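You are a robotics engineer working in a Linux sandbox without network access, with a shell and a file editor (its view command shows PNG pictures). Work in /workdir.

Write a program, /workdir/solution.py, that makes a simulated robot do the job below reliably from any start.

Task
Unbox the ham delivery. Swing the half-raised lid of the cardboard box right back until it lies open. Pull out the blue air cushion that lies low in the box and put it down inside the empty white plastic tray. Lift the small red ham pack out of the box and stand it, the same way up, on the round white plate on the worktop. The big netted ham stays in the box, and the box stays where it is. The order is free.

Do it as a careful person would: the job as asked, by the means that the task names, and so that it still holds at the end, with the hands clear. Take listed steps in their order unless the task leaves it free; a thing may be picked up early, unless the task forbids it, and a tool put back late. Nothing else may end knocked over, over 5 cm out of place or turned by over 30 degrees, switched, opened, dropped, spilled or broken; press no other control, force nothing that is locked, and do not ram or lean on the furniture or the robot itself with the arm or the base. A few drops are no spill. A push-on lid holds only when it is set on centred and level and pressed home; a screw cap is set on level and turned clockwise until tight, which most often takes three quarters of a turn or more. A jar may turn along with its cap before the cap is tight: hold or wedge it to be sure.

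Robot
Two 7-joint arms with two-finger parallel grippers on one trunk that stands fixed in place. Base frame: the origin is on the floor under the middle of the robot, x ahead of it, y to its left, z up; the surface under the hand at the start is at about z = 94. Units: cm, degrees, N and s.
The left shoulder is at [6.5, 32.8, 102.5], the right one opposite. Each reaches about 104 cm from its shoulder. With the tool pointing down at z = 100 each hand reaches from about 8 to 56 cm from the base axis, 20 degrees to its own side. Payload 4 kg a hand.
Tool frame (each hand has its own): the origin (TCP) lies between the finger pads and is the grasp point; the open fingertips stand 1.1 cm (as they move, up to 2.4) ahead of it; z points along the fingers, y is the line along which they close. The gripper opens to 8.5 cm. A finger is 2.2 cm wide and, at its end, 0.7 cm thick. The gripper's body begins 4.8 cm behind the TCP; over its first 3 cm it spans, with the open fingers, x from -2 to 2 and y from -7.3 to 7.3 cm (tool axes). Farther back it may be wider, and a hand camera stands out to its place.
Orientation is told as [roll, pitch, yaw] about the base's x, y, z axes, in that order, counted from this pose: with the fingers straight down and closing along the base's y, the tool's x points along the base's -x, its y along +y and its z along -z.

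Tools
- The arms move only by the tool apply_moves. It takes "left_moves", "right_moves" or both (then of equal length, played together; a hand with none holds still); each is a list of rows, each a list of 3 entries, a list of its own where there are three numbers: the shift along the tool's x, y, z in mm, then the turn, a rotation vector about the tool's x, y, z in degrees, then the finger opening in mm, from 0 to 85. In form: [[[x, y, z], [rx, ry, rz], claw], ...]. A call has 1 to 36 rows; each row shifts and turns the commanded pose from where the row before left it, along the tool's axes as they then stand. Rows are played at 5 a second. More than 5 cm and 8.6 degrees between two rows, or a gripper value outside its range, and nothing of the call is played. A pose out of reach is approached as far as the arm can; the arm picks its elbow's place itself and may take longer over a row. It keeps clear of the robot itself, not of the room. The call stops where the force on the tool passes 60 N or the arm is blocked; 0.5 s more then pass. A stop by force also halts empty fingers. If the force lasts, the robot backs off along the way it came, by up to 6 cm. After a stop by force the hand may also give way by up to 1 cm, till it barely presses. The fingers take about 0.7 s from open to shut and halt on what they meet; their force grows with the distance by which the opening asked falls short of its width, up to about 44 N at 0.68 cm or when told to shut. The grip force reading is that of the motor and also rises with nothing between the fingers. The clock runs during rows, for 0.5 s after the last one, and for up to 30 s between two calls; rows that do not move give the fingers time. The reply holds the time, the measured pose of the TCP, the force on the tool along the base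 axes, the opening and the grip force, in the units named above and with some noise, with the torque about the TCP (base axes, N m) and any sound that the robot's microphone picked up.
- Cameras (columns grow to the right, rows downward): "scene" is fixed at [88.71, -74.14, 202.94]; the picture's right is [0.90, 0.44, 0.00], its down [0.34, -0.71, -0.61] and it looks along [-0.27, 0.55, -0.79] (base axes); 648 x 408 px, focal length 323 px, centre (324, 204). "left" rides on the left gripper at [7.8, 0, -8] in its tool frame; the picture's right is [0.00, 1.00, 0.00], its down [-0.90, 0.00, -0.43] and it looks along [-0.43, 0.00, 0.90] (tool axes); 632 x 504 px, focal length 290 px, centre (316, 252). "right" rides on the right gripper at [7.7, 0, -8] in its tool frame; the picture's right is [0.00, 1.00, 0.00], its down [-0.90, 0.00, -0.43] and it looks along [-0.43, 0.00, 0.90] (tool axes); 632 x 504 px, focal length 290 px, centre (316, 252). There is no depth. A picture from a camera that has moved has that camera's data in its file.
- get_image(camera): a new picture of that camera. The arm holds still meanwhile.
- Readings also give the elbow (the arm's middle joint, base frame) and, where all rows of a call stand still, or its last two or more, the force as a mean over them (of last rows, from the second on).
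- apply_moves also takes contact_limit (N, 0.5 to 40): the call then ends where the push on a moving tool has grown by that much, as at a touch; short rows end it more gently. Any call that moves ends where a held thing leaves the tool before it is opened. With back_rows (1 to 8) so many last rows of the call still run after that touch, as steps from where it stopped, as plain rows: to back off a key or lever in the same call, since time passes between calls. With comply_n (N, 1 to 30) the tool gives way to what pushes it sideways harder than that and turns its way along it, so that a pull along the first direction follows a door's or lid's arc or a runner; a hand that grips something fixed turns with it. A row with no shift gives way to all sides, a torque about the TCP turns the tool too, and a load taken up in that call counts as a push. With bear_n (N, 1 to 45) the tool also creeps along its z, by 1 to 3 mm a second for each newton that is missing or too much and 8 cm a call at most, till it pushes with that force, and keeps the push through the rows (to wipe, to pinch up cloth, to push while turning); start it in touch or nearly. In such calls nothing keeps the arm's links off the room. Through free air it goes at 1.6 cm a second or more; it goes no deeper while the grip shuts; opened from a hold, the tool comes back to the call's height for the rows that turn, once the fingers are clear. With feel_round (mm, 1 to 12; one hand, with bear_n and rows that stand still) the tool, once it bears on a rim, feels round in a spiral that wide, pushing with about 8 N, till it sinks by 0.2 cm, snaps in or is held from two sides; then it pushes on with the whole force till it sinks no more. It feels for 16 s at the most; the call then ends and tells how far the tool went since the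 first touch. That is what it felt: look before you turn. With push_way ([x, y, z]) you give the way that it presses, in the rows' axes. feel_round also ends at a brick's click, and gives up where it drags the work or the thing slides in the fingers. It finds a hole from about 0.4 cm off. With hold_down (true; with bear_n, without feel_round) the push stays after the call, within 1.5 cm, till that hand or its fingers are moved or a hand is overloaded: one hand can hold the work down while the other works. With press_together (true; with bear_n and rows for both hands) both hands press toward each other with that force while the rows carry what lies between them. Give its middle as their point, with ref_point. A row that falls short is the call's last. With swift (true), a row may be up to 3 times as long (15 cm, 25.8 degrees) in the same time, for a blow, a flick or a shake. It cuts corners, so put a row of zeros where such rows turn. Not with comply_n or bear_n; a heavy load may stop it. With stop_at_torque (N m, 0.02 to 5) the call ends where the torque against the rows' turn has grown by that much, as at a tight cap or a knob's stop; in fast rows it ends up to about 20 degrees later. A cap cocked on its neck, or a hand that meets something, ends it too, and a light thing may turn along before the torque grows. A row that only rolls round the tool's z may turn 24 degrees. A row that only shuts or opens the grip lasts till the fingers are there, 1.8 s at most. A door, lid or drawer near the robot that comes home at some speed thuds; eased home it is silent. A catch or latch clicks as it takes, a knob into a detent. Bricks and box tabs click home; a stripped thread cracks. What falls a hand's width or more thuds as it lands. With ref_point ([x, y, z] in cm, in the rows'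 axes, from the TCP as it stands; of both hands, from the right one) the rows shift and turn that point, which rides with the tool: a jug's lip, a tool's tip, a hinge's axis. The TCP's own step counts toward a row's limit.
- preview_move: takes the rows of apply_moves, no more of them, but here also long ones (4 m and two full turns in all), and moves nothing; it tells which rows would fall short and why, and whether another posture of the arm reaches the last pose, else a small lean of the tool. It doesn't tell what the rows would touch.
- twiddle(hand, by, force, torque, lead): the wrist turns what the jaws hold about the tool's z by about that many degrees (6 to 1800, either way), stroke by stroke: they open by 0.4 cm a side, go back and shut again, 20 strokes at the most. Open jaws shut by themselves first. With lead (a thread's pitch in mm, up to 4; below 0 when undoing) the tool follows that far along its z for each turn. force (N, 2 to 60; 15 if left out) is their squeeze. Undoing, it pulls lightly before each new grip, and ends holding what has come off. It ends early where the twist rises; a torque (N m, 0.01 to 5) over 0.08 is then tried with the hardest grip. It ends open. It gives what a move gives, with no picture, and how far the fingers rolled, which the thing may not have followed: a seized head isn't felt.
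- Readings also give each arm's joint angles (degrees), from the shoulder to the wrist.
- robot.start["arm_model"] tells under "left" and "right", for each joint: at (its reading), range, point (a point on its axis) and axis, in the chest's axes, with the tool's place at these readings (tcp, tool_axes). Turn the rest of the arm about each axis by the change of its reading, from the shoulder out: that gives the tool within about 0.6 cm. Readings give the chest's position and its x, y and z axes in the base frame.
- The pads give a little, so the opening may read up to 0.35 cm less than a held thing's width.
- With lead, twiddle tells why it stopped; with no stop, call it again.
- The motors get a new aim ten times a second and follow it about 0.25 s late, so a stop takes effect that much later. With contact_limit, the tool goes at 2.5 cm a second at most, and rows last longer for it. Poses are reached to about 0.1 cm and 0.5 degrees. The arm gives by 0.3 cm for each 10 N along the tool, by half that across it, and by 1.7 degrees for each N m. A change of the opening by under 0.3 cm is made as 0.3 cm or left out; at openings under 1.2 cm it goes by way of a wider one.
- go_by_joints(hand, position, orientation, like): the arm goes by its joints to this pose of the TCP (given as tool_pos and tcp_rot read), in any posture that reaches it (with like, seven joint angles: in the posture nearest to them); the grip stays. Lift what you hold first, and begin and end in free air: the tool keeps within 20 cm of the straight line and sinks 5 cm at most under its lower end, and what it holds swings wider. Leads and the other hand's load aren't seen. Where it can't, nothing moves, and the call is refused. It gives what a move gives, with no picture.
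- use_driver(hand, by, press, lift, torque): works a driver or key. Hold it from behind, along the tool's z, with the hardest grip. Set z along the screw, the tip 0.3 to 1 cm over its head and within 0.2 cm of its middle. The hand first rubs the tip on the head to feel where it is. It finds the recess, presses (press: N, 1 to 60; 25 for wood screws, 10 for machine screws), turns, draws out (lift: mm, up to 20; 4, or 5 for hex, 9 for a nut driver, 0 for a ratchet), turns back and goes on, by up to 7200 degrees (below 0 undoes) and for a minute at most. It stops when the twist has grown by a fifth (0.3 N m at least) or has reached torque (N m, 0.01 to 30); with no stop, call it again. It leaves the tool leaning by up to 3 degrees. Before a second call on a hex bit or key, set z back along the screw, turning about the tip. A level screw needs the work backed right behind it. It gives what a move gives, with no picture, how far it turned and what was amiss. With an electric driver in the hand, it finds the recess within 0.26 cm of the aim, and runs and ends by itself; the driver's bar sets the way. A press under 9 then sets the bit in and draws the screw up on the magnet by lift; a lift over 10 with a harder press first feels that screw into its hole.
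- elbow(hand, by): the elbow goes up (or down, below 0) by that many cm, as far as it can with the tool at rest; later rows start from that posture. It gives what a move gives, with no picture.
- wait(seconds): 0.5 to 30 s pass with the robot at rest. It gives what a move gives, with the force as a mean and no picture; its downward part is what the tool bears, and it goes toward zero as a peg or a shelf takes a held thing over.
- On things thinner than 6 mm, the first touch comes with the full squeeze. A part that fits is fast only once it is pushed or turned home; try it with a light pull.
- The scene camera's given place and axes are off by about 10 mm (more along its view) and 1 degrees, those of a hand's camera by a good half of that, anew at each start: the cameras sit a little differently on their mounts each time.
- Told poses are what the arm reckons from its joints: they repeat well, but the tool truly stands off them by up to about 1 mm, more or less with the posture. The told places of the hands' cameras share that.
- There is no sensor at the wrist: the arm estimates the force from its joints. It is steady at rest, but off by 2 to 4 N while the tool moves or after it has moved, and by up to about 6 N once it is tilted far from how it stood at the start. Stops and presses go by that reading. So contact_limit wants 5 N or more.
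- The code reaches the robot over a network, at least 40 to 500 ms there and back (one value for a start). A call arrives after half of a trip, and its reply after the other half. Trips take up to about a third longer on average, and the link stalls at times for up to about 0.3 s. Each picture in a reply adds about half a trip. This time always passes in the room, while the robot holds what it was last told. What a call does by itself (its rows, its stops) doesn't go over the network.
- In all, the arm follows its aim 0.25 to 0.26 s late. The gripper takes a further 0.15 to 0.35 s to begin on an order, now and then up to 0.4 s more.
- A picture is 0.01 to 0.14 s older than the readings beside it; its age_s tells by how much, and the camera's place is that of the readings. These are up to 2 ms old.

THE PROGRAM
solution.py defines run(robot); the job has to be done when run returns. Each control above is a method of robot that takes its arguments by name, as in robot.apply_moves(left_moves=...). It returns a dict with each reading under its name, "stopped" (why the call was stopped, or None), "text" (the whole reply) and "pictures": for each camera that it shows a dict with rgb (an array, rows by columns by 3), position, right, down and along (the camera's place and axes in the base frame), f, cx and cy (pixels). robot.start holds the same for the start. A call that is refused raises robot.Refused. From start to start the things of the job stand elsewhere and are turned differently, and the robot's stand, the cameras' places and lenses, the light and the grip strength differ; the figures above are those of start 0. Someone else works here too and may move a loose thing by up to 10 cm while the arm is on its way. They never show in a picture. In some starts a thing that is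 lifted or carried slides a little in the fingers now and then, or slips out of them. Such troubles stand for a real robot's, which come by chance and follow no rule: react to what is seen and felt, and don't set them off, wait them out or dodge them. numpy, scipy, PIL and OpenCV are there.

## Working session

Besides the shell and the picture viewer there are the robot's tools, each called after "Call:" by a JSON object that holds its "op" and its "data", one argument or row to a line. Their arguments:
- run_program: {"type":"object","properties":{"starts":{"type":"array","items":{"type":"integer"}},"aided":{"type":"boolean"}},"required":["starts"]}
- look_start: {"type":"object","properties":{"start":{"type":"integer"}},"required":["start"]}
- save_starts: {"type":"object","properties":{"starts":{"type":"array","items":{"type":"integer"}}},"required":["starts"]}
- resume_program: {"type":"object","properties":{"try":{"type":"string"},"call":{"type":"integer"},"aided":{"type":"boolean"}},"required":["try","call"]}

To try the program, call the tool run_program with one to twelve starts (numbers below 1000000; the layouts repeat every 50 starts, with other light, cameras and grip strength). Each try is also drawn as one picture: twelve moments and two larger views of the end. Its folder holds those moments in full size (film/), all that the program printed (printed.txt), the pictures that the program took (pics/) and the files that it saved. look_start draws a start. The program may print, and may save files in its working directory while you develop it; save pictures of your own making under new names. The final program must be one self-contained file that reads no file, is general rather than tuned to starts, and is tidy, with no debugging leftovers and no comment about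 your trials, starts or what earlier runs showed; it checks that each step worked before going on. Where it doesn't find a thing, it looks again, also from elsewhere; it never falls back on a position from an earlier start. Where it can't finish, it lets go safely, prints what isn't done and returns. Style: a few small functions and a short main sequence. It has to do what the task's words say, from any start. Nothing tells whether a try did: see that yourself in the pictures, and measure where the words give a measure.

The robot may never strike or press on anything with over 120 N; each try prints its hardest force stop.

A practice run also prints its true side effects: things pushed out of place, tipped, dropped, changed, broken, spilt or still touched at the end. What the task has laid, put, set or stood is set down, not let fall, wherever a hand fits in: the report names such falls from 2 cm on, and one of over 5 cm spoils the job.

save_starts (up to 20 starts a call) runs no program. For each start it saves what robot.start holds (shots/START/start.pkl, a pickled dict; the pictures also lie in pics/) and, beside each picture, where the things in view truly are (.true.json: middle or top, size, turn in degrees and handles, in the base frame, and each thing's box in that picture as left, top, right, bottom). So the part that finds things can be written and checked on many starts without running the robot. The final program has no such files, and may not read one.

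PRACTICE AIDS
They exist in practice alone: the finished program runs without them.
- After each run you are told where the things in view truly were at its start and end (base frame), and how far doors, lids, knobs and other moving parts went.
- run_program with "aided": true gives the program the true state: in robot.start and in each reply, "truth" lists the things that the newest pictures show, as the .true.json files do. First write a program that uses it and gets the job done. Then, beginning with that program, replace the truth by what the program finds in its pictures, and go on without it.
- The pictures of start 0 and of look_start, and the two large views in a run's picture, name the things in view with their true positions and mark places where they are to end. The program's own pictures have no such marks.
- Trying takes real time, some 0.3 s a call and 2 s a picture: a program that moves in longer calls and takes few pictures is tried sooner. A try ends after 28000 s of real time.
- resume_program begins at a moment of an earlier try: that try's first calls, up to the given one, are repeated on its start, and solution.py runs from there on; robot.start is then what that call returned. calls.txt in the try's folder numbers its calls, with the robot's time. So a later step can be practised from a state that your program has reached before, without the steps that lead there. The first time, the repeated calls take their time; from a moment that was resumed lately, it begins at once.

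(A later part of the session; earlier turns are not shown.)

```bash
cd /workdir && cat > lg.sh <<'E'
grep -v 'SETBACK stopped' runs/$1/log.txt | awk '/TR first/{f=1} f' | grep -v 'Traceback\|^  File\|^    \|FIT' | grep -vE 'TR . (plate|box) (top|side)|e=0\.[0-4] .*gap=8\.[45][0-9]* gf=[0-9.]+ q=\[[^]]*\] $|grip 8|TR U plate' | sed -E 's/ gf=[0-9.]+//; s/, /,/g; s/ q=\[[^]]*\]//; s/\.0([],])/\1/g; s/!! stopped in row [0-9]+ \(right hand\): the (force|held).*/!!\1/' | awk '!/^t=.* r p=.*gap=[5-7]\.[0-9]+ $/ || /e=[1-9]/'
E
sh lg.sh 032_start200; echo; sh lg.sh 032_start201
```

```text
   TR first 0 [71.8,-13.6,100] 90.0 0
t=90.7 grip 62 gap=7.0 F=[0.3,0.3,2.2]
t=106.2 r p=[36.8,-2.6,101.8] e=2.4 r=[7,-4,-86] F=[-0.5,-0.3,1.1] gap=7.0 !!force
t=107.4 r p=[36.9,-2.6,101.8] e=2.3 r=[7,-4,-86] F=[-0.6,0.2,-2.7] gap=6.91 !!force
t=131.5 grip 62 gap=7.13 F=[-1.6,0,3]
t=142.2 r p=[37.3,-2.2,99.4] e=2.1 r=[-10,-25,-86] F=[-0.8,-1.1,-2.6] gap=7.04 !!force
t=143.3 r p=[37.3,-2.2,99.3] e=2.0 r=[-10,-25,-86] F=[-1.6,-1,-0.5] gap=7.04 !!force
   TR L plate 1 [37,-2.1,98.1] -175.0 92
   TR L plate hover 1 [37,-2.1,98.1] -175.0 92
t=165.5 grip 62 gap=7.2 F=[2.1,1.1,4.8]
t=178.9 r p=[65.2,-10.2,99.4] e=2.3 r=[-2,8,-122] F=[-1.6,0.6,0.9] gap=7.04 !!force
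t=180.2 r p=[65.2,-10.2,99.4] e=2.3 r=[-1,8,-122] F=[-1.4,0.9,1] gap=7.04 !!force
   TR L box 1 [65,-10.2,97.9] 155.0 92
   TR L box hover 1 [65,-10.2,97.9] 155.0 92
t=201.4 grip 62 gap=7.2 F=[0.9,-1.2,3.8]
t=216.8 r p=[37,-2.4,99.8] e=2.5 r=[-9,8,-86] F=[-0.5,-0.7,-1.3] gap=7.04 !!force
t=218.0 r p=[37,-2.4,99.8] e=2.5 r=[-9,8,-86] F=[-0.4,0.8,-0.1] gap=7.04 !!force
   TR L plate 1 [36.4,-2.4,98.1] -168.0 92
   TR L plate hover 1 [36.4,-2.4,98.1] -168.0 92
t=235.7 grip 62 gap=7.0 F=[-0.3,0.2,3.2]
t=246.7 r p=[37.4,-3.3,100.4] e=2.2 r=[1,65,-89] F=[-1.4,1.3,-0.9] gap=7.0 !!force
t=247.9 r p=[37.4,-3.3,100.4] e=2.2 r=[1,65,-89] F=[-0.6,0.8,-0.7] gap=7.0 !!force
t=271.0 grip 62 gap=6.91 F=[-1.4,0.3,1.4]
t=281.6 r p=[37.4,-2.1,101.5] e=2.0 r=[7,0,180] F=[0.6,-0.6,-1.4] gap=6.91 !!force
t=282.9 r p=[37.4,-2.2,101.5] e=2.0 r=[7,0,180] F=[-0.5,-0.1,-1.2] gap=6.91 !!force
   TR U turned 0 [37.5,-2.1,100.2] 0.0 0
t=302.5 grip 62 gap=7.88 F=[-2,-1.1,3.4]
t=315.1 r p=[37.3,-3.9,99] e=2.2 r=[-0,-25,-90] F=[-1.4,-1.5,-2.6] gap=7.69 !!force
t=316.4 r p=[37.3,-4,98.7] e=1.9 r=[-0,-25,-90] F=[-0.7,-0.8,-1.5] gap=7.69 !!force
   TR L plate 3 [37.7,-1.8,97.9] -3.0 84
   TR L plate hover 3 [37.7,-1.8,97.9] -3.0 84
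t=338.3 grip 62 gap=7.6 F=[-0.8,-0.8,3.3]
t=352.2 r p=[64,-12.8,98.6] e=2.0 r=[0,0,-109] F=[-0.4,0.2,0.2] gap=7.6 !!force
t=353.5 r p=[64,-12.8,98.6] e=2.0 r=[0,0,-109] F=[-1,-0.4,0] gap=7.6 !!force
   TR L box 3 [64.8,-11.2,97.6] -19.0 84
   TR L box hover 3 [64.8,-11.2,97.6] -19.0 84
t=375.6 grip 62 gap=7.56 F=[-0.9,-1.1,2.1]
t=391.5 r p=[37.1,-4,98.9] e=2.1 r=[0,-0,-85] F=[-1,-0.2,0.1] gap=7.56 !!force
t=392.7 r p=[37.1,-4,98.9] e=2.1 r=[0,-0,-85] F=[-1.6,-1.5,0.6] gap=7.56 !!force
   TR L plate 3 [37.1,-2.2,97.9] 5.0 84
   TR L plate hover 3 [37.1,-2.2,97.9] 5.0 84
t=410.0 grip 62 gap=7.56 F=[-0.9,-1.9,4.3]
t=420.8 r p=[37.3,-2.8,98.7] e=2.3 r=[-0,65,-90] F=[-3,1.5,-1.9] gap=7.56 !!force
t=422.1 r p=[37.3,-2.8,98.6] e=2.2 r=[0,65,-90] F=[-2.2,0.4,-2.8] gap=7.52 !!force
t=447.7 grip 62 gap=6.91 F=[-0.1,0.6,1.5]
t=459.5 r p=[37.4,-2,101.5] e=2.0 r=[7,0,-30] F=[0.7,0.4,0.3] gap=6.91 !!force
t=460.8 r p=[37.4,-2,101.5] e=2.0 r=[7,0,-30] F=[0.1,0.5,-1.7] gap=6.91 !!force
   TR U turned 0 [37.4,-1.8,100.2] 149.0 0
t=481.5 grip 62 gap=6.91 F=[-0.7,-1,2.1]
t=490.1 r p=[37.6,-2.1,101.6] e=2.1 r=[-7,-0,-180] F=[0.2,-0.6,0.1] gap=6.91 !!force
t=491.3 r p=[37.5,-2.2,101.5] e=2.0 r=[-7,-0,-180] F=[-1.2,0.1,-1.5] gap=6.91 !!force
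   TR U turned 0 [37.4,-2,100.2] -180.0 0
t=511.1 grip 62 gap=8.05 F=[-2.3,-0.1,2.7]
t=513.0 r p=[37.5,-2.8,107.4] e=0.2 r=[0,65,-90] F=[-0.5,-1.1,-2.4] gap=8.05 
t=516.4 r p=[37.3,-3.9,109] e=0.1 r=[0,-25,-90] F=[-0.1,-0.6,-2.6] gap=8.05 
t=517.7 r p=[37.4,-4,105] e=0.1 r=[-0,-25,-90] F=[-1,-1.9,-1.1] gap=8.05 
t=521.7 r p=[37.4,-3.9,99.2] e=2.3 r=[0,-25,-90] F=[-1.3,-1,-0.1] gap=8.05 !!force
t=522.9 r p=[37.4,-3.9,99.2] e=2.3 r=[0,-25,-90] F=[-0.2,-0.6,0.9] gap=8.05 !!force
   TR L plate 4 [37.1,-1.4,98] 177.0 95
   TR L plate hover 4 [37.1,-1.4,98] 177.0 95
t=545.8 grip 62 gap=7.79 F=[-0.1,0.2,2]
t=560.1 r p=[60.8,-11.6,98.7] e=1.9 r=[16,4,-165] F=[-0.9,0.3,-0.7] gap=7.79 !!force
t=561.4 r p=[60.8,-11.6,98.7] e=1.9 r=[16,4,-165] F=[-0.4,-0.5,0.7] gap=7.79 !!force
   TR L box 4 [62.5,-11.2,97.7] 104.0 95
   TR L box hover 4 [62.5,-11.2,97.7] 104.0 95
t=586.7 grip 62 gap=7.79 F=[-0.8,-0.6,1.5]
t=602.6 r p=[37,-4,99.6] e=2.6 r=[-0,9,-85] F=[-0.3,-0.7,-0.9] gap=7.79 !!force
t=603.8 r p=[37.1,-4.1,99.5] e=2.5 r=[-0,9,-85] F=[-1,-0.5,-2.1] gap=7.79 !!force
   TR L plate 4 [35.1,-1.8,98] -174.0 95
   TR L plate hover 4 [35.1,-1.8,98] -174.0 95
t=619.6 r p=[35.2,-2.6,101.2] e=2.4 r=[-0,-25,-84] F=[0.1,-1,1.8] gap=8.51 !!force
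<run_path>.Setback: stopped in row 5 (right hand): the force on the tool changed by as much as was asked; the commanded pose now lies on the row's line,as far along as the tool got


   TR first 0 [76.8,-23.6,100] 90.0 0
t=101.0 grip 62 gap=7.04 F=[-0.5,-0.3,-0.7]
t=117.2 r p=[40,-18.1,101.9] e=2.4 r=[7,-4,-86] F=[0.9,0.7,-1.1] gap=6.91 !!force
t=118.5 r p=[40,-18.1,101.9] e=2.4 r=[7,-4,-86] F=[0.6,0.1,-1.2] gap=6.91 !!force
t=144.6 grip 62 gap=7.13 F=[4.6,-3,2.4]
t=155.6 r p=[40.2,-17.8,99.6] e=2.3 r=[-10,-24,-86] F=[1.1,0.7,-2.6] gap=7.13 !!force
t=156.9 r p=[40.2,-17.8,99.6] e=2.3 r=[-10,-24,-86] F=[1.1,1.2,-2.5] gap=7.13 !!force
   TR L plate 1 [40,-17.7,98.1] -175.0 92
   TR L plate hover 1 [40,-17.7,98.1] -175.0 92
t=179.9 grip 62 gap=7.4 F=[2.6,0.4,2.6]
t=193.7 r p=[68.6,-20,100.2] e=3.1 r=[3,4,-150] F=[-0.6,0.3,-1.2] gap=7.0 !!force
t=195.1 r p=[68.6,-20,100.2] e=3.1 r=[3,4,-150] F=[-0.7,0.6,-1.1] gap=7.0 !!force
   TR L box 1 [69.1,-20.1,97.9] 127.0 92
   TR L box hover 1 [69.1,-20.1,97.9] 127.0 92
t=220.2 grip 62 gap=7.36 F=[1.6,-1.6,2.4]
t=235.8 r p=[39.9,-17.9,100.3] e=3.0 r=[-9,4,-86] F=[-0.5,-0.8,-2.9] gap=7.0 !!force
t=237.1 r p=[39.9,-17.9,100.2] e=3.0 r=[-9,4,-86] F=[0.4,-0.7,-2.2] gap=7.0 !!force
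   TR L plate 1 [39.3,-17.9,98.1] -169.0 92
   TR L plate hover 1 [39.3,-17.9,98.1] -169.0 92
t=255.6 grip 62 gap=7.0 F=[1.3,0.2,0.2]
t=267.0 r p=[40.3,-18.9,100.3] e=2.1 r=[1,65,-89] F=[3.6,-2.1,-2.3] gap=7.0 !!force
t=268.2 r p=[40.3,-18.9,100.3] e=2.1 r=[1,65,-89] F=[3.9,-2.3,-1.8] gap=7.0 !!force
t=293.0 grip 62 gap=6.91 F=[-0.6,-0.1,1.6]
t=303.9 r p=[40.3,-17.7,101.5] e=2.0 r=[7,0,180] F=[0.3,0.6,-1.5] gap=6.91 !!force
t=305.2 r p=[40.3,-17.7,101.5] e=2.0 r=[7,0,180] F=[0,0.5,-1.9] gap=6.91 !!force
   TR U turned 0 [40.3,-17.8,100.2] -1.0 0
t=326.1 grip 62 gap=7.88 F=[3.6,-0.1,2.1]
t=336.9 r p=[40.3,-19.6,99] e=2.2 r=[-0,-25,-90] F=[1.7,0.9,-4.4] gap=7.88 !!force
t=338.3 r p=[40.3,-19.5,98.7] e=1.9 r=[0,-25,-90] F=[1.1,0.2,-4.3] gap=7.88 !!force
   TR L plate 3 [40.3,-17.7,97.9] -2.0 80
   TR L plate hover 3 [40.3,-17.7,97.9] -2.0 80
t=361.2 grip 62 gap=7.79 F=[1.6,-0.2,0.8]
t=376.0 r p=[69,-21.4,98.6] e=2.0 r=[-0,8,-90] F=[1.2,-0.7,-0.7] gap=7.79 !!force
t=377.3 r p=[69,-21.4,98.6] e=2.0 r=[-0,8,-90] F=[1,-0.6,-0.6] gap=7.79 !!force
   TR L box 3 [69.1,-19.5,97.7] -1.0 80
   TR L box hover 3 [69.1,-19.5,97.7] -1.0 80
t=401.5 grip 62 gap=7.63 F=[1.2,-0.2,0.2]
t=403.4 r p=[67.8,-20.3,107.3] e=14.5 r=[4,4,-91] F=[1.4,-0.9,0.3] gap=6.25 !!held
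<run_path>.Setback: stopped in row 7 (right hand): the held thing left the tool; the commanded pose is now the measured one
```

```bash
cd /workdir; cat prog.py; cat ed.py; cat harness.py; cat vw.py; cat ly.py
```

```text
"""Unbox the ham delivery: open the lid, lay the air cushion in the tray, stand the ham pack on the plate.

Things are found by fitting the outline of a simple model to the colour edges in a picture.
A thing's place is [x, y, z, yaw, rest], where rest tells which side it rests on (0 is upright).
A hand's pose is (position, axes). All is in cm and degrees, in the base frame.
"""
import itertools
from collections import namedtuple
from contextlib import suppress

import cv2
import numpy as np
from scipy.spatial.transform import Rotation


class Setback(Exception):
    """A step did not go as planned."""


# ---------------------------------------------------------------- geometry

X, Y, Z = np.eye(3)


def turn(axis, degrees):
    return Rotation.from_rotvec(axis / np.linalg.norm(axis) * degrees, degrees=True).as_matrix()


def frame(z, y):
    """Axes with the given z, and with y as near as it can be to the given one."""
    x = np.cross(y, z)
    axes = np.column_stack([x, np.cross(z, x), z])
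    return axes / np.linalg.norm(axes, axis=0)


def at(place, offset):
    """The point that lies at this offset in a thing's own axes."""
    return place[:3] + turn(Z, place[3]) @ offset


def seen_from(place, points):
    """The points in a thing's own axes."""
    return (points - place[:3]) @ turn(Z, place[3])


def wrapped(degrees):
    return (degrees + 180) % 360 - 180


def apart(one, other):
    return np.linalg.norm(one[:2] - other[:2])


def block(xs, ys, zs):
    return np.array(list(itertools.product(xs, ys, zs)), float)


WORKTOP = 94.0
CLEAR = 121.0                             # at this height a hand and its load pass over the box
SHOULDER = np.array([6.5, -32.8, 102.5])
DOWN = np.diag([-1.0, 1.0, -1.0])         # the tool's axes at orientation [0, 0, 0]
ACROSS = turn(Z, -90) @ DOWN              # fingers down and closing along x, camera on the left
LOOKOUT = np.array([25, 45, 122]), turn(Z, -25) @ turn(Y, -50) @ DOWN    # the left hand watches the lid from here
CIRCLE = np.array([turn(Z, angle)[:2, 0] for angle in range(7, 360, 15)], "f4")


def reachable(position, axes):
    """Whether the right arm gets there, going by the wrist's distance and its bend."""
    to_wrist = position - 31 * axes[:, 2] - SHOULDER
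    reach = np.linalg.norm(to_wrist)
    slant = np.arccos(np.clip((31.4 ** 2 + reach ** 2 - 42.1 ** 2) / (2 * 31.4 * reach), -1, 1))
    return reach < 72.5 and np.degrees(np.arccos(to_wrist @ axes[:, 2] / reach) - slant) < 112


def lean(point, axes, offset=(0, 0, 0)):
    """The pose that has the point at this offset in the tool, leaning outward as far as reach demands."""
    for angle in range(60):
        leaning = turn(np.cross(point - SHOULDER, Z), angle) @ axes
        if reachable(point - leaning @ offset, leaning):
            return point - leaning @ offset, leaning
    raise Setback("a place is out of reach")


def overlook(place):
    """A pose above everything from which the hand camera sees this place clear of the fingers."""
    return lean(np.array([*place[:2], WORKTOP + 3]), turn(X, 10) @ ACROSS, (-0.7, 0, 28))


def backed(pose, distance):
    position, axes = pose
    return position - distance * axes[:, 2], axes


def spin(axes, other):
    return Rotation.from_matrix(axes.T @ other).as_rotvec(degrees=True)


def stepped(poses, step):
    """The straight path through the poses, in steps that fit into one row."""
    path = [poses[0]]
    for (start, axes), (end, end_axes) in zip(poses, poses[1:]):
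        whole = spin(axes, end_axes)
        count = int(max(np.linalg.norm(end - start) / step, np.linalg.norm(whole) / 7)) + 1
        path += [(start + share * (end - start), axes @ Rotation.from_rotvec(share * whole, degrees=True).as_matrix())
                 for share in np.arange(1, count + 1) / count]
    return path


# ---------------------------------------------------------------- seeing

def grey(r, g, b):
    return np.minimum(b - r, 0) / 0.2


def card(r, g, b):
    return np.clip(g - b - 0.6 * (r - g), 0, 0.6) / 0.2


def ochre(r, g, b):
    return np.clip(g - b - 1.3 * (r - g), -0.3, 0.2) / 0.15


def blue(r, g, b):
    return np.clip(b - r, -0.3, 0.4) / 0.4


def red(r, g, b):
    return np.clip(r + b - 2 * g, -0.2, 0.2) / 0.25


def cream(r, g, b):
    return (2 * g - b) / 0.5


def tinted(picture, tint):
    """How strongly each pixel shows the tint, whatever its brightness."""
    return tint(*np.log(cv2.GaussianBlur(picture["rgb"].astype("f4"), (0, 0), 0.8) + 10).transpose(2, 0, 1))


def outlines(picture, part, places):
    """The corners, in pixels, of a convex part's outline at each of the places."""
    turns = Rotation.from_rotvec(places[:, 3:] * Z, degrees=True).as_matrix()
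    points = part @ turns.transpose(0, 2, 1) + places[:, None, :3] - picture["position"]
    local = points @ np.column_stack([picture["right"], picture["down"], picture["along"]])
    pixels = picture["f"] * local[..., :2] / np.maximum(local[..., 2:], 1) + [picture["cx"] - 0.5, picture["cy"] - 0.5]
    return np.take_along_axis(pixels, (pixels @ CIRCLE.T).argmax(1)[..., None], 1).astype("f4")


def contrast(picture, tint, parts, places, blur):
    """For each place, how much stronger the tint is just inside the parts' outlines than just outside."""
    distance = np.linalg.norm(places[:, :3].mean(0) + parts[0].mean(0) - picture["position"])
    width = max(1.5, blur * picture["f"] / distance)
    tint = cv2.blur(tint, (int(width) | 1,) * 2)
    total = seen = 0
    for part in parts:
        corners = outlines(picture, part, places)
        sides = np.roll(corners, -1, 1) - corners
        lengths = np.linalg.norm(sides, axis=2).repeat(8, 1)
        outward = sides[..., ::-1].repeat(8, 1) * np.float32([width, -width]) / (lengths[..., None] + 1e-6)
        spots = corners[:, :, None] + sides[:, :, None] * np.linspace(0.06, 0.94, 8, dtype="f4")[:, None]
        inner, outer = (cv2.remap(tint, spots.reshape(outward.shape) + way * outward, None, cv2.INTER_LINEAR,
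                                  borderValue=np.nan) for way in (-1, 1))
        total += np.nansum(np.tanh(inner - outer) * lengths, 1)
        seen += np.sum(np.isfinite(inner - outer) * lengths, 1)
    return total / (seen.mean() + 1)


def search(views, guess, span, blur):
    """Scatter places around the guess, and close in on the one whose outlines fit the views best."""
    random = np.random.default_rng(0)
    low, high = np.subtract(guess, span), np.add(guess, span)
    radius = max(np.linalg.norm(part[:, :2], axis=1).max() for _, _, parts in views for part in parts)
    step = blur * np.array([1, 1, 1, 60 / radius])
    groups = random.uniform(low, high, (int(np.clip(np.prod(1 + (high - low) / step), 400, 15000)), 1, 4))
    for stage, keep in enumerate((64, 32, 16, 8, 4, 2, 1, 1)):
        fineness = 0.65 ** stage
        scores = np.mean([contrast(*view, groups.reshape(-1, 4), blur * fineness) for view in views], 0)
        scores = scores.reshape(groups.shape[:2])
        order = np.argsort(-scores.max(1))[:keep]
        best = groups[order, scores.argmax(1)[order]]
        groups = np.clip(best[:, None] + 0.6 * fineness * step * random.normal(size=(keep, 768 // keep, 4)), low, high)
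        groups[:, 0] = best
    return best[0], scores.max()


def fit(pictures, thing, guess):
    """The place near the guess where the thing fits the pictures best, and how well it fits there."""
    fits = [search([(picture, tinted(picture, tint), parts) for picture in pictures for tint, parts in look.items()],
                   guess[:4], thing.span, thing.blur) for look in thing.looks]
    rest = np.argmax([score for _, score in fits])
    return np.append(fits[rest][0], rest), fits[rest][1]


# ---------------------------------------------------------------- the things

# looks: for each rest, the convex parts that show each tint, with the origin under the middle; blur: the coarsest
# search step; least: the contrast that counts as seen; span: how far around a guess it is looked for.
Thing = namedtuple("Thing", "name looks blur least span")

HINGE = np.array([0, 15.5, 14.5])
FLAPS = [np.array([[32.4, -2.8, 1], [32.2, -36.8, -2.2], [31.3, -42.4, -4.9], [33.3, -40.9, -8.9], [34.4, -30.9, -11.2],
                   [33.1, -2.4, -12.5]]) * (side, 1, 1) for side in (-1, 1)]
CUSHION_ENDS = [np.array([[-2.1, -11.3, 0], [3.2, -12.3, 13.6], [-2.1, -4.5, 1.7], [1.9, -4.4, 8.4], [-1.9, -9.2, 6], [2.6, -8.9, 5.5]]),
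                np.array([[-3.1, 13.9, 1.5], [3.5, 12.4, 14.2], [-2.5, 3.9, 2.2], [1.3, 5.3, 10.4], [-2.1, 8.1, 5.7], [1.9, 7.5, 5.8]])]
CUSHION_MIDDLE = np.vstack([CUSHION_ENDS[0][2:4], CUSHION_ENDS[1][2:4], [[-2.4, -0.5, 6.1], [1.6, 0.5, 5.3]]])
MEAT = np.array([[-2.9, -2.9, 2.6], [2.8, -3.1, 2.2], [2.7, 3, 5.8], [-2.1, 4, 7], [-2.3, -4.4, 7.3], [2.9, -3.4, 6.6],
                 [3.1, 2.7, 9.2], [-2.7, 3.9, 8.1], [-2.4, -3.1, 10.9], [3.2, -3, 8.9], [0.2, 2.5, 10.3], [-2.2, 4.4, 10]])

BODY = block((-31.7, 31.7), (-15.4, 15.4), (0, 14.3))
TUB = block((-20, 20), (-11.3, 11.3), (0, 4))

# The pack upright, then on each of its four sides with its top towards +y: how it looks, where it is gripped,
# and the roll at which the fingers lie flat on it.
Rest = namedtuple("Rest", "look grip roll")
RESTS = [Rest({red: [MEAT]}, (-0.15, -0.1, 6.9), -7),
         Rest({red: [MEAT]}, (0, 0, 4.7), 9),
         Rest({red: [MEAT]}, (0, 0, 5.5), 0),
         Rest({red: [MEAT]}, (0, -1.8, 4.2), 0),
         Rest({red: [MEAT]}, (0, -1.8, 4.4), 0)]

FINGERS = Thing("fingers", [{grey: [block((-1.1, 1.1), (4.45 * side, 5.3 * side), (-2.6, 1.2)) for side in (-1, 1)]}],
                0.3, 0.2, (1.8, 1.5, 1.8, 0))
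BOX = Thing("box", [{ochre: [BODY]}], 1, 0.2, (7, 7, 0, 5))
HALF_OPEN_BOX = BOX._replace(looks=[{ochre: [BODY, np.vstack(FLAPS) @ turn(X, -70).T + HINGE]}])
OPEN_LID = Thing("open lid", [{card: [flap @ turn(X, -198).T + HINGE for flap in FLAPS]}], 1, 0.14, (4, 4, 1, 4))
TRAY = Thing("tray", [{grey: [TUB]}], 2, 0.25, (14, 14, 0, 40))
PLATE = Thing("plate", [{grey: [np.column_stack([9.95 * CIRCLE, np.full(24, 1.9)])]}], 1.5, 0.25, (20, 20, 0, 0))
CUSHION = Thing("cushion", [{blue: [*CUSHION_ENDS, CUSHION_MIDDLE]}], 1.5, 0.18, (12, 10, 0, 20))
PACK = Thing("ham pack", [rest.look for rest in RESTS[:1]], 1, 0.25, (12, 12, 0.4, 180))

HAND = np.vstack([block((-1.1, 1.1), (-5.3, 5.3), (0, -2.5)), block((-2, 2), (-7.3, 7.3), (-4.8, -7.8)),
                  block((-3.8, 3.8), (-3.8, 3.8), (-9, -11)), block((6, 9.8), (-2.2, 2.2), (-6.5,))])


# ---------------------------------------------------------------- the arm

class Arm:
    def __init__(self, robot, side):
        self.robot, self.side = robot, side
        self.claw, self.taken_at = 85, None
        self.finger_views, self.mount_error = [], np.zeros(3)
        self.note(robot.start)

    def note(self, reply):
        self.position = np.array(reply[f"{self.side}_tool_pos"])
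        self.axes = Rotation.from_euler("xyz", reply[f"{self.side}_tcp_rot"], degrees=True).as_matrix() @ DOWN
        self.gap = reply[f"{self.side}_finger_gap"]
        if reply.get("stopped"):
            raise Setback(reply["stopped"])

    @property
    def holding(self):
        return self.gap > 0.8 and 10 * self.gap - self.claw > 2

    def follow(self, path, **options):
        """Play the path as rows, and make sure that the hand got to its end."""
        rows = [[(10 * axes.T @ (end - start)).tolist(), spin(axes, end_axes).tolist(), self.claw]
                for (start, axes), (end, end_axes) in zip(path, path[1:])]
        for first in range(0, len(rows), 36):
            self.note(self.robot.apply_moves(**{f"{self.side}_moves": rows[first:first + 36]}, **options))
        if np.linalg.norm(self.position - path[-1][0]) > 1.5:
            raise Setback("the hand fell short of its aim")

    def move(self, *poses, step=3.5, **options):
        """Go through the poses in straight lines, leaning where reach demands it."""
        here, *way = stepped([(self.position, self.axes), *poses], step)
        self.follow(stepped([here, *(lean(*pose) for pose in way)], step), **options)

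    def go_home(self):
        """Take up the posture, elbow high, from which the right arm reaches all of the work."""
        self.note(self.robot.go_by_joints(hand=self.side, position=[34, -45, 124], orientation=[0, 0, -90],
                                          like=[-20, 0, 0, 85, 0, 90, 70]))

    def grip(self, opening):
        self.claw = opening
        self.follow([(self.position, self.axes)] * 5)

    def rise(self):
        if self.position[2] < CLEAR - 2:
            self.move((np.array([*self.position[:2], CLEAR]), self.axes), step=1.5)

    def look(self):
        """A picture from the hand camera, whose place on its mount is corrected by where it sees the open fingers."""
        picture = dict(self.robot.get_image(camera=self.side)["pictures"][self.side])
        if self.gap > 8.4 and len(self.finger_views) < 5:
            in_tool = {way: self.axes.T @ picture[way] for way in ("right", "down", "along")}
            self.finger_views.append({**picture, **in_tool, "position": self.axes.T @ (picture["position"] - self.position)})
            self.mount_error = fit(self.finger_views, FINGERS, np.zeros(4))[0][:3]
        picture["position"] = picture["position"] - self.axes @ self.mount_error
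        return picture


# ---------------------------------------------------------------- finding and handling

def find(arm, thing, guesses, viewpoint=overlook, within=6):
    """Look at one guessed place after another, and follow the thing until it is where it was expected."""
    for guess in guesses:
        for _ in range(4):
            arm.move(viewpoint(guess), step=2.5)
            place, score = fit([arm.look()], thing, guess)
            if score < thing.least:
                break
            if apart(place, guess) < within:
                return place
            guess = place
    raise Setback(f"the {thing.name} was not found")


def around(place, distance=10):
    return [place + distance * np.array([x, y, 0, 0, 0]) for x, y in [(0, 0), (0, -1), (0, 1), (-1, 0), (1, 0)]]


def over_worktop():
    return [np.array([x, y, WORKTOP, 0, 0]) for x, y in [(40, -10), (40, -35), (60, -50), (70, -25), (40, 10)]]


def over_box(box, *spots):
    return [np.array([*at(box, (x, y, 0.4)), box[3], 0]) for x, y in spots]


def from_scene(robot, thing):
    """A first, rough place for a large thing, from the fixed camera."""
    picture = robot.get_image(camera="scene")["pictures"]["scene"]
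    return fit([picture], thing._replace(blur=3, span=(35, 45, 0, 30)), (65, -20, WORKTOP, 0))[0]


def take(arm, pose, opening, *way_up):
    """Slide the open fingers over a thing, close them to the opening and lift it; it has to stay in the grip."""
    arm.move(backed(pose, 6))
    arm.move(pose, step=1, contact_limit=8)
    arm.grip(opening)
    while 45 < arm.claw > 10 * arm.gap - 5:
        arm.grip(arm.claw - 5)
    arm.taken_at, width = pose, arm.gap
    if not arm.holding or 10 * width > opening + 30:
        raise Setback("the grip missed")
    arm.move(*way_up, step=1.5)
    if not arm.holding or arm.gap < width - 0.3:
        raise Setback("the thing slid in the fingers")


def set_down(arm, pose):
    """Lower the held thing until its support stops it."""
    position, axes = pose
    arm.move((position + 6 * Z, axes), step=1.5)
    for _ in range(4):
        height = arm.position[2]
        with suppress(Setback):
            arm.move((position - 2 * Z, axes), step=0.4, contact_limit=6)
        if height - arm.position[2] < 0.6 or not arm.holding:
            break


def let_go(arm):
    arm.grip(min(85, 10 * arm.gap + 25))
    arm.move(backed((arm.position, arm.axes), 6), step=1)


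# ---------------------------------------------------------------- the steps

def find_box(arm):
    def viewpoint(box):
        return at(box, (-40, -22.5, 32)), turn(Z, box[3] - 25) @ turn(X, 50) @ ACROSS

    return find(arm, BOX, around(from_scene(arm.robot, HALF_OPEN_BOX), 6), viewpoint, within=4)


def open_lid(arm, watcher, box):
    """Push the lid's inside round the hinge with the shut fingers until it falls back."""
    axes = turn(Z, box[3]) @ frame(np.array([0.55, 0.8, -0.3]), -Z)
    arc = [(at(box, HINGE + turn(X, -angle) @ (-16, -19, 0)), axes) for angle in range(50, 121, 10)]
    arm.claw = 0
    arm.move((at(box, (-28, -20.5, 30)), axes))
    arm.move(*arc, step=2)
    arm.move(arc[1])
    arm.claw = 85
    arm.move(overlook(at(box, (-25, -5, 0))))
    if fit([watcher.look()], OPEN_LID, box)[1] < OPEN_LID.least:
        raise Setback("the lid does not lie open")


def cushion_grip(cushion):
    return at(cushion, (2.3, -9.2, 11.1)), turn(Z, cushion[3]) @ turn(Y, 8) @ turn(X, 30) @ ACROSS


def over_tray(tray, tilt, sideways, height):
    """The pose that holds the cushion along the tray, tilted from upright towards lying."""
    axes = turn(Z, tray[3]) @ turn(Y, 5) @ turn(Z, -84) @ turn(Y, tilt + 8) @ turn(X, 30) @ ACROSS
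    return at(tray, (-5.2, sideways, height)), axes


def cushion_in_tray(picture, tray):
    is_blue = tinted(picture, blue) > 0.8
    outline = outlines(picture, TUB, tray[None, :4])[0].astype("i4")
    inside = cv2.fillConvexPoly(np.zeros(is_blue.shape, "u1"), outline, 1) > 0
    return is_blue[inside].mean() > 0.18 and is_blue[~inside].sum() < 0.1 * is_blue[inside].sum()


def move_cushion(arm, box):
    tray = find(arm, TRAY, [from_scene(arm.robot, TRAY), *over_worktop()])
    cushion = find(arm, CUSHION, over_box(box, (-22, 0), (-10, -4), (-30, -6)))
    arm.claw = 45
    cushion = find(arm, CUSHION, [cushion], lambda place: (at(place, (2.5, -10, 21)), turn(X, 30) @ ACROSS), within=1.5)
    take(arm, cushion_grip(cushion), 0, (at(cushion, (1.3, -10, 29)), turn(X, 30) @ ACROSS))
    tray = find(arm, TRAY, around(tray), lambda place: over_tray(place, 10, 0, 28), within=2.5)
    arm.move(over_tray(tray, 55, -2.8, 13), step=1.5)
    arm.move(over_tray(tray, 55, -3, 8), step=1, contact_limit=8)
    let_go(arm)
    arm.move(over_tray(tray, 15, -5, 24))
    arm.claw = 85
    tray = find(arm, TRAY, around(tray))
    if not cushion_in_tray(arm.look(), tray):
        raise Setback("the cushion does not lie inside the tray")


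def room(pose, box):
    """How far the open hand keeps from the box's walls and from the big ham."""
    points = seen_from(box, pose[0] + HAND @ pose[1].T)
    outside = np.max(np.abs(points[:, :2]) - (31.4, 15.2), 1)
    to_wall = np.maximum(np.sign(outside[:8].mean()) * outside, points[:, 2] - 14.3)
    to_ham = 7 * (np.linalg.norm((points - (6, 3.8, 6.4)) / (24, 10.5, 6.6), axis=1) - 1)
    return min(to_wall.min(), to_ham.min())


def pack_grip(pack, box, pitch=0):
    """A grip across the pack, as near to the wanted pitch as reach and room allow."""
    rest, grips = RESTS[int(pack[4])], []
    for flip, tip, roll in itertools.product((0, 180), range(-24, 25, 4), range(-28, 29, 4)):
        axes = turn(Z, pack[3]) @ turn(Y, rest.roll + roll) @ turn(X, pitch + tip) @ turn(Z, flip) @ ACROSS
        pose, yaw = (at(pack, rest.grip), axes), wrapped(pack[3] + flip)
        if -170 < yaw < 60 and reachable(*pose):
            grips.append((min(room(pose, box), 2) - np.hypot(tip, roll) / 20 - abs(yaw) / 200, pose))
    if not grips:
        raise Setback("the pack is out of reach")
    return max(grips, key=lambda grip: grip[0])[1]


def bring_to_plate(arm, pack, plate, box):
    """Carry the pack to the plate and set it down as it rested; if it lies, then with its top to the left."""
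    rest = RESTS[int(pack[4])]
    position, axes = pack_grip(pack, box)
    take(arm, (position, axes), 62, *[(position + shift, axes) for shift in ((-1.5, 1, 10), (-6, 1, CLEAR - position[2]))])
    plate = find(arm, PLATE, around(plate), lambda place: (np.array([place[0], place[1] - 11, CLEAR]), ACROSS), within=3)
    _, closing, along = (turn(Z, -pack[3]) @ axes).T
    closing = turn(Y, rest.roll) @ X * np.sign(closing[0])
    axes = turn(Z, 5) @ frame(along - along @ closing * closing, closing)
    arm.move((np.array([*plate[:2], CLEAR]), axes))
    set_down(arm, (plate[:3] + rest.grip + (-0.3, 0, 0.6), axes))


def stand_up(arm, pack, plate, box):
    """Grip the lying pack slantwise from its top end, give it a quarter turn and stand it on the plate."""
    _, along, height = RESTS[int(pack[4])].grip
    position, axes = pack_grip(pack, box, -25)
    take(arm, (position, axes), 62, (position + 10 * Z, axes))
    stand = plate[:3] + (0, 3.5 - height, 6.2 + along), turn(X, 65) @ ACROSS
    arm.move((stand[0] + 9 * Z, stand[1]))
    set_down(arm, stand)


def move_pack(arm, box):
    """Go on until the pack is seen standing on the plate; one that has toppled takes two moves."""
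    plate = find(arm, PLATE, over_worktop())
    guesses = [*over_box(box, (-12, -8), (-22, 2), (8, -8)), plate, *over_worktop()]
    for _ in range(5):
        pack = find(arm, PACK, guesses)
        on_plate = apart(pack, plate) < 4
        if on_plate and pack[4] == 0:
            return
        ready = on_plate and abs(wrapped(pack[3])) < 35
        pack = find(arm, PACK, [pack], lambda place: backed(pack_grip(place, box), 11), within=1)
        (stand_up if ready else bring_to_plate)(arm, pack, plate, box)
        let_go(arm)
        arm.rise()
        plate = find(arm, PLATE, around(plate))
        guesses = [plate, *guesses]
    raise Setback("the pack does not stay standing on the plate")


def back_off(arm):
    """Put back whatever is still held, and get the open hand clear."""
    with suppress(Setback):
        if arm.holding and np.linalg.norm(arm.position - arm.taken_at[0]) > 1:
            arm.rise()
            arm.move((np.array([*arm.taken_at[0][:2], CLEAR]), arm.taken_at[1]), step=2.5)
            set_down(arm, arm.taken_at)
    with suppress(Setback):
        let_go(arm)
    arm.rise()
    arm.grip(85)
    arm.go_home()


def attempt(arm, task, step, *arguments):
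    """Do a step, starting it afresh after a setback; say so if it stays undone."""
    for _ in range(5):
        try:
            step(arm, *arguments)
            return True
        except (Setback, arm.robot.Refused) as setback:
            reason = setback
            back_off(arm)
    print(f"Not done: {task} ({reason}).")
    return False


def run(robot):
    arm, watcher = Arm(robot, "right"), Arm(robot, "left")
    try:
        watcher.follow(stepped([(watcher.position, watcher.axes), LOOKOUT], 3.5))
        arm.go_home()
        box = find_box(arm)
        if attempt(arm, "opening the lid", open_lid, watcher, box):
            attempt(arm, "laying the cushion in the tray", move_cushion, box)
            attempt(arm, "standing the ham pack on the plate", move_pack, box)
    except (Setback, robot.Refused) as setback:
        print(f"The job is not finished: {setback}.")
s=open('prog.py').read()
def sub(a,b):
    global s
    assert s.count(a)==1,(s.count(a),a); s=s.replace(a,b)
def cut(a,b,new):
    global s
    i=s.index(a); j=s.index(b,i) if b else len(s); s=s[:i]+new+s[j:]
def save():
    open('prog.py','w').write(s); open('solution.py','w').write(s+open('harness.py').read()); import solution


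# ================= practice harness (not part of the program) =================
import json as _json, time as _time, builtins as _b, traceback as _tb
_out=[]; _pics=[]; _T={}; _arms={}
def _log(*a): _out.append(" ".join(map(str,a)))
def print(*a): _log('PRINT',*a); _b.print(*a)
_r=lambda v,n=1: np.round(np.asarray(v,float),n).tolist()
_note=Arm.note
def _nt(s,r): s.reply=r; _arms[s.side]=s; _note(s,r)
Arm.note=_nt
_move=Arm.move
def _mv(s,*poses,**k):
    _arms[s.side]=s; e=''
    try: return _move(s,*poses,**k)
    except Exception as x: e='!! '+str(x)[:70]; raise
    finally:
        g=lambda n:s.reply[f'{s.side}_{n}']
        _log(f"t={s.reply['time']} {s.side[0]} p={_r(g('tool_pos'))} e={np.linalg.norm(s.position-poses[-1][0]):.1f} r={_r(g('tcp_rot'),0)} F={g('wrist_force')} gap={g('finger_gap')} gf={g('finger_force')} q={np.round(g('joint angles')).astype(int).tolist()}",e,*[l for l in s.reply['text'].split('\n') if 'sound' in l.lower() or 'thud' in l])
Arm.move=_mv
_grip=Arm.grip
def _gr(s,o): _grip(s,o); _log(f"t={s.reply['time']} grip {o} gap={s.gap} F={s.reply[s.side+'_wrist_force']}")
Arm.grip=_gr
_home=Arm.go_home
def _hm(s): _arms[s.side]=s; _home(s); _log(f"t={s.reply['time']} home {s.side} q={_r(s.reply[s.side+'_joint angles'],0)}")
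Arm.go_home=_hm
_fit=fit
def fit(pictures,thing,guess):
    t=_time.process_time(); p,s=_fit(pictures,thing,guess)
    key={'box':'box','tray':'cutlery tray','plate':'side plate','cushion':'short air cushion','ham pack':'small ham pack'}.get(thing.name)
    tr=_T.get(key,{}); tr={k:tr[k] for k in('centre','yaw','tilt') if k in tr}
    if thing.name!='fingers': _log(f"   FIT #{len(_pics)-1} {thing.name} {_r(p,2)} s={s:.2f} guess={_r(guess)} {_time.process_time()-t:.1f}s",tr or '')
    if _pics: _pics[-1].setdefault('fits',[]).append([thing.name,_r(p,3),float(s),_r(guess,3)]); _pics[-1]['mount']=_arms['right'].mount_error if 'right' in _arms else None
    return p,s
_init=Setback.__init__
def _si(s,*a): Exception.__init__(s,*a); _log('   SETBACK',*a)
Setback.__init__=_si
class _Robot:
    def __init__(s,r): s._r=r
    def __getattr__(s,k): return getattr(s._r,k)
    def get_image(s,camera):
        r=s._r.get_image(camera=camera); _T.update({t['name']:dict(t) for t in r.get('truth',[])})
        a=_arms.get(camera); _pics.append(dict(label='',cam=camera,truth=dict(_T),p=a and a.position,R=a and a.axes,gap=a and a.gap)); return r
_run=run
def run(robot):
    try: (globals().get('_probe') or _run)(_Robot(robot))
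    except Exception: _log(_tb.format_exc()); raise
    finally:
        open("log.txt","w").write("\n".join(_out)+"\n"); _json.dump(_pics,open('pics.json','w'),default=lambda o:np.asarray(o).tolist())
"""vw.py run name [cols] : draws fits of a thing"""
from ds import *; from mont import mont
import prog as P, sys
from PIL import Image
TH={t.name:t for t in vars(P).values() if isinstance(t,P.Thing)}
def S2(r):
    S=shots(r)
    for p in S:
        if p['meta']['cam']=='right' and p['meta'].get('mount') is not None: p['position']=p['position']-p['R']@np.array(p['meta']['mount'])
    return S
def fits(r,name): return [(p,np.array(f[1]),f[2],np.array(f[3])) for p in S2(r) for f in p['meta'].get('fits',[]) if f[0]==name]
def drawn(p,thing,pl,tint=False):
    im=p['rgb'].copy()
    if tint: im=np.uint8(np.clip(P.tinted(p,thing.tint)*60+128,0,255))[...,None].repeat(3,2)
    for part in thing.parts: cv2.polylines(im,[np.int32(P.outlines(p,part,pl[None])[0])],True,(0,255,0),1)
    return Image.fromarray(im)
if __name__=='__main__':
    F=fits(sys.argv[1],sys.argv[2]); t=TH[sys.argv[2]]
    mont([drawn(p,t,pl) for p,pl,s,g in F],'tmp/m.png',int(sys.argv[3]),float(sys.argv[4]),labels=['%.2f'%f[2] for f in F])
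from vw import *
def px(p,c):
    l=(np.array(c)-p['position'])@np.column_stack([p['right'],p['down'],p['along']]); return p['f']*l[:2]/l[2]+[p['cx'],p['cy']],l[2]
def crop(p,c,im=None,half=9,size=170):
    (u,v),d=px(p,c); h=half*p['f']/d
    return (im or Image.fromarray(p['rgb'])).crop((int(u-h),int(v-h),int(u+h),int(v+h))).resize((size,size),Image.LANCZOS)
if __name__=='__main__':
    ims=[];lab=[]
    for r in ['runs/023_start6']+sorted(glob.glob('runs/024_*'))+['runs/031_start155']:
        S=[p for p in S2(r) if p['meta']['cam']=='right' and ('top' in p['meta']['label'] or 'side' in p['meta']['label']) and p['truth']['small ham pack']['tilt']>45]
        for p in S:
            t=p['truth']['small ham pack']; ims.append(crop(p,t['centre'])); lab.append('%s z%.1f y%d t%d'%(r[-3:],t['centre'][2],t['yaw'],t['tilt']))
    mont(ims,'tmp/m.png',8,1,labels=lab)
```

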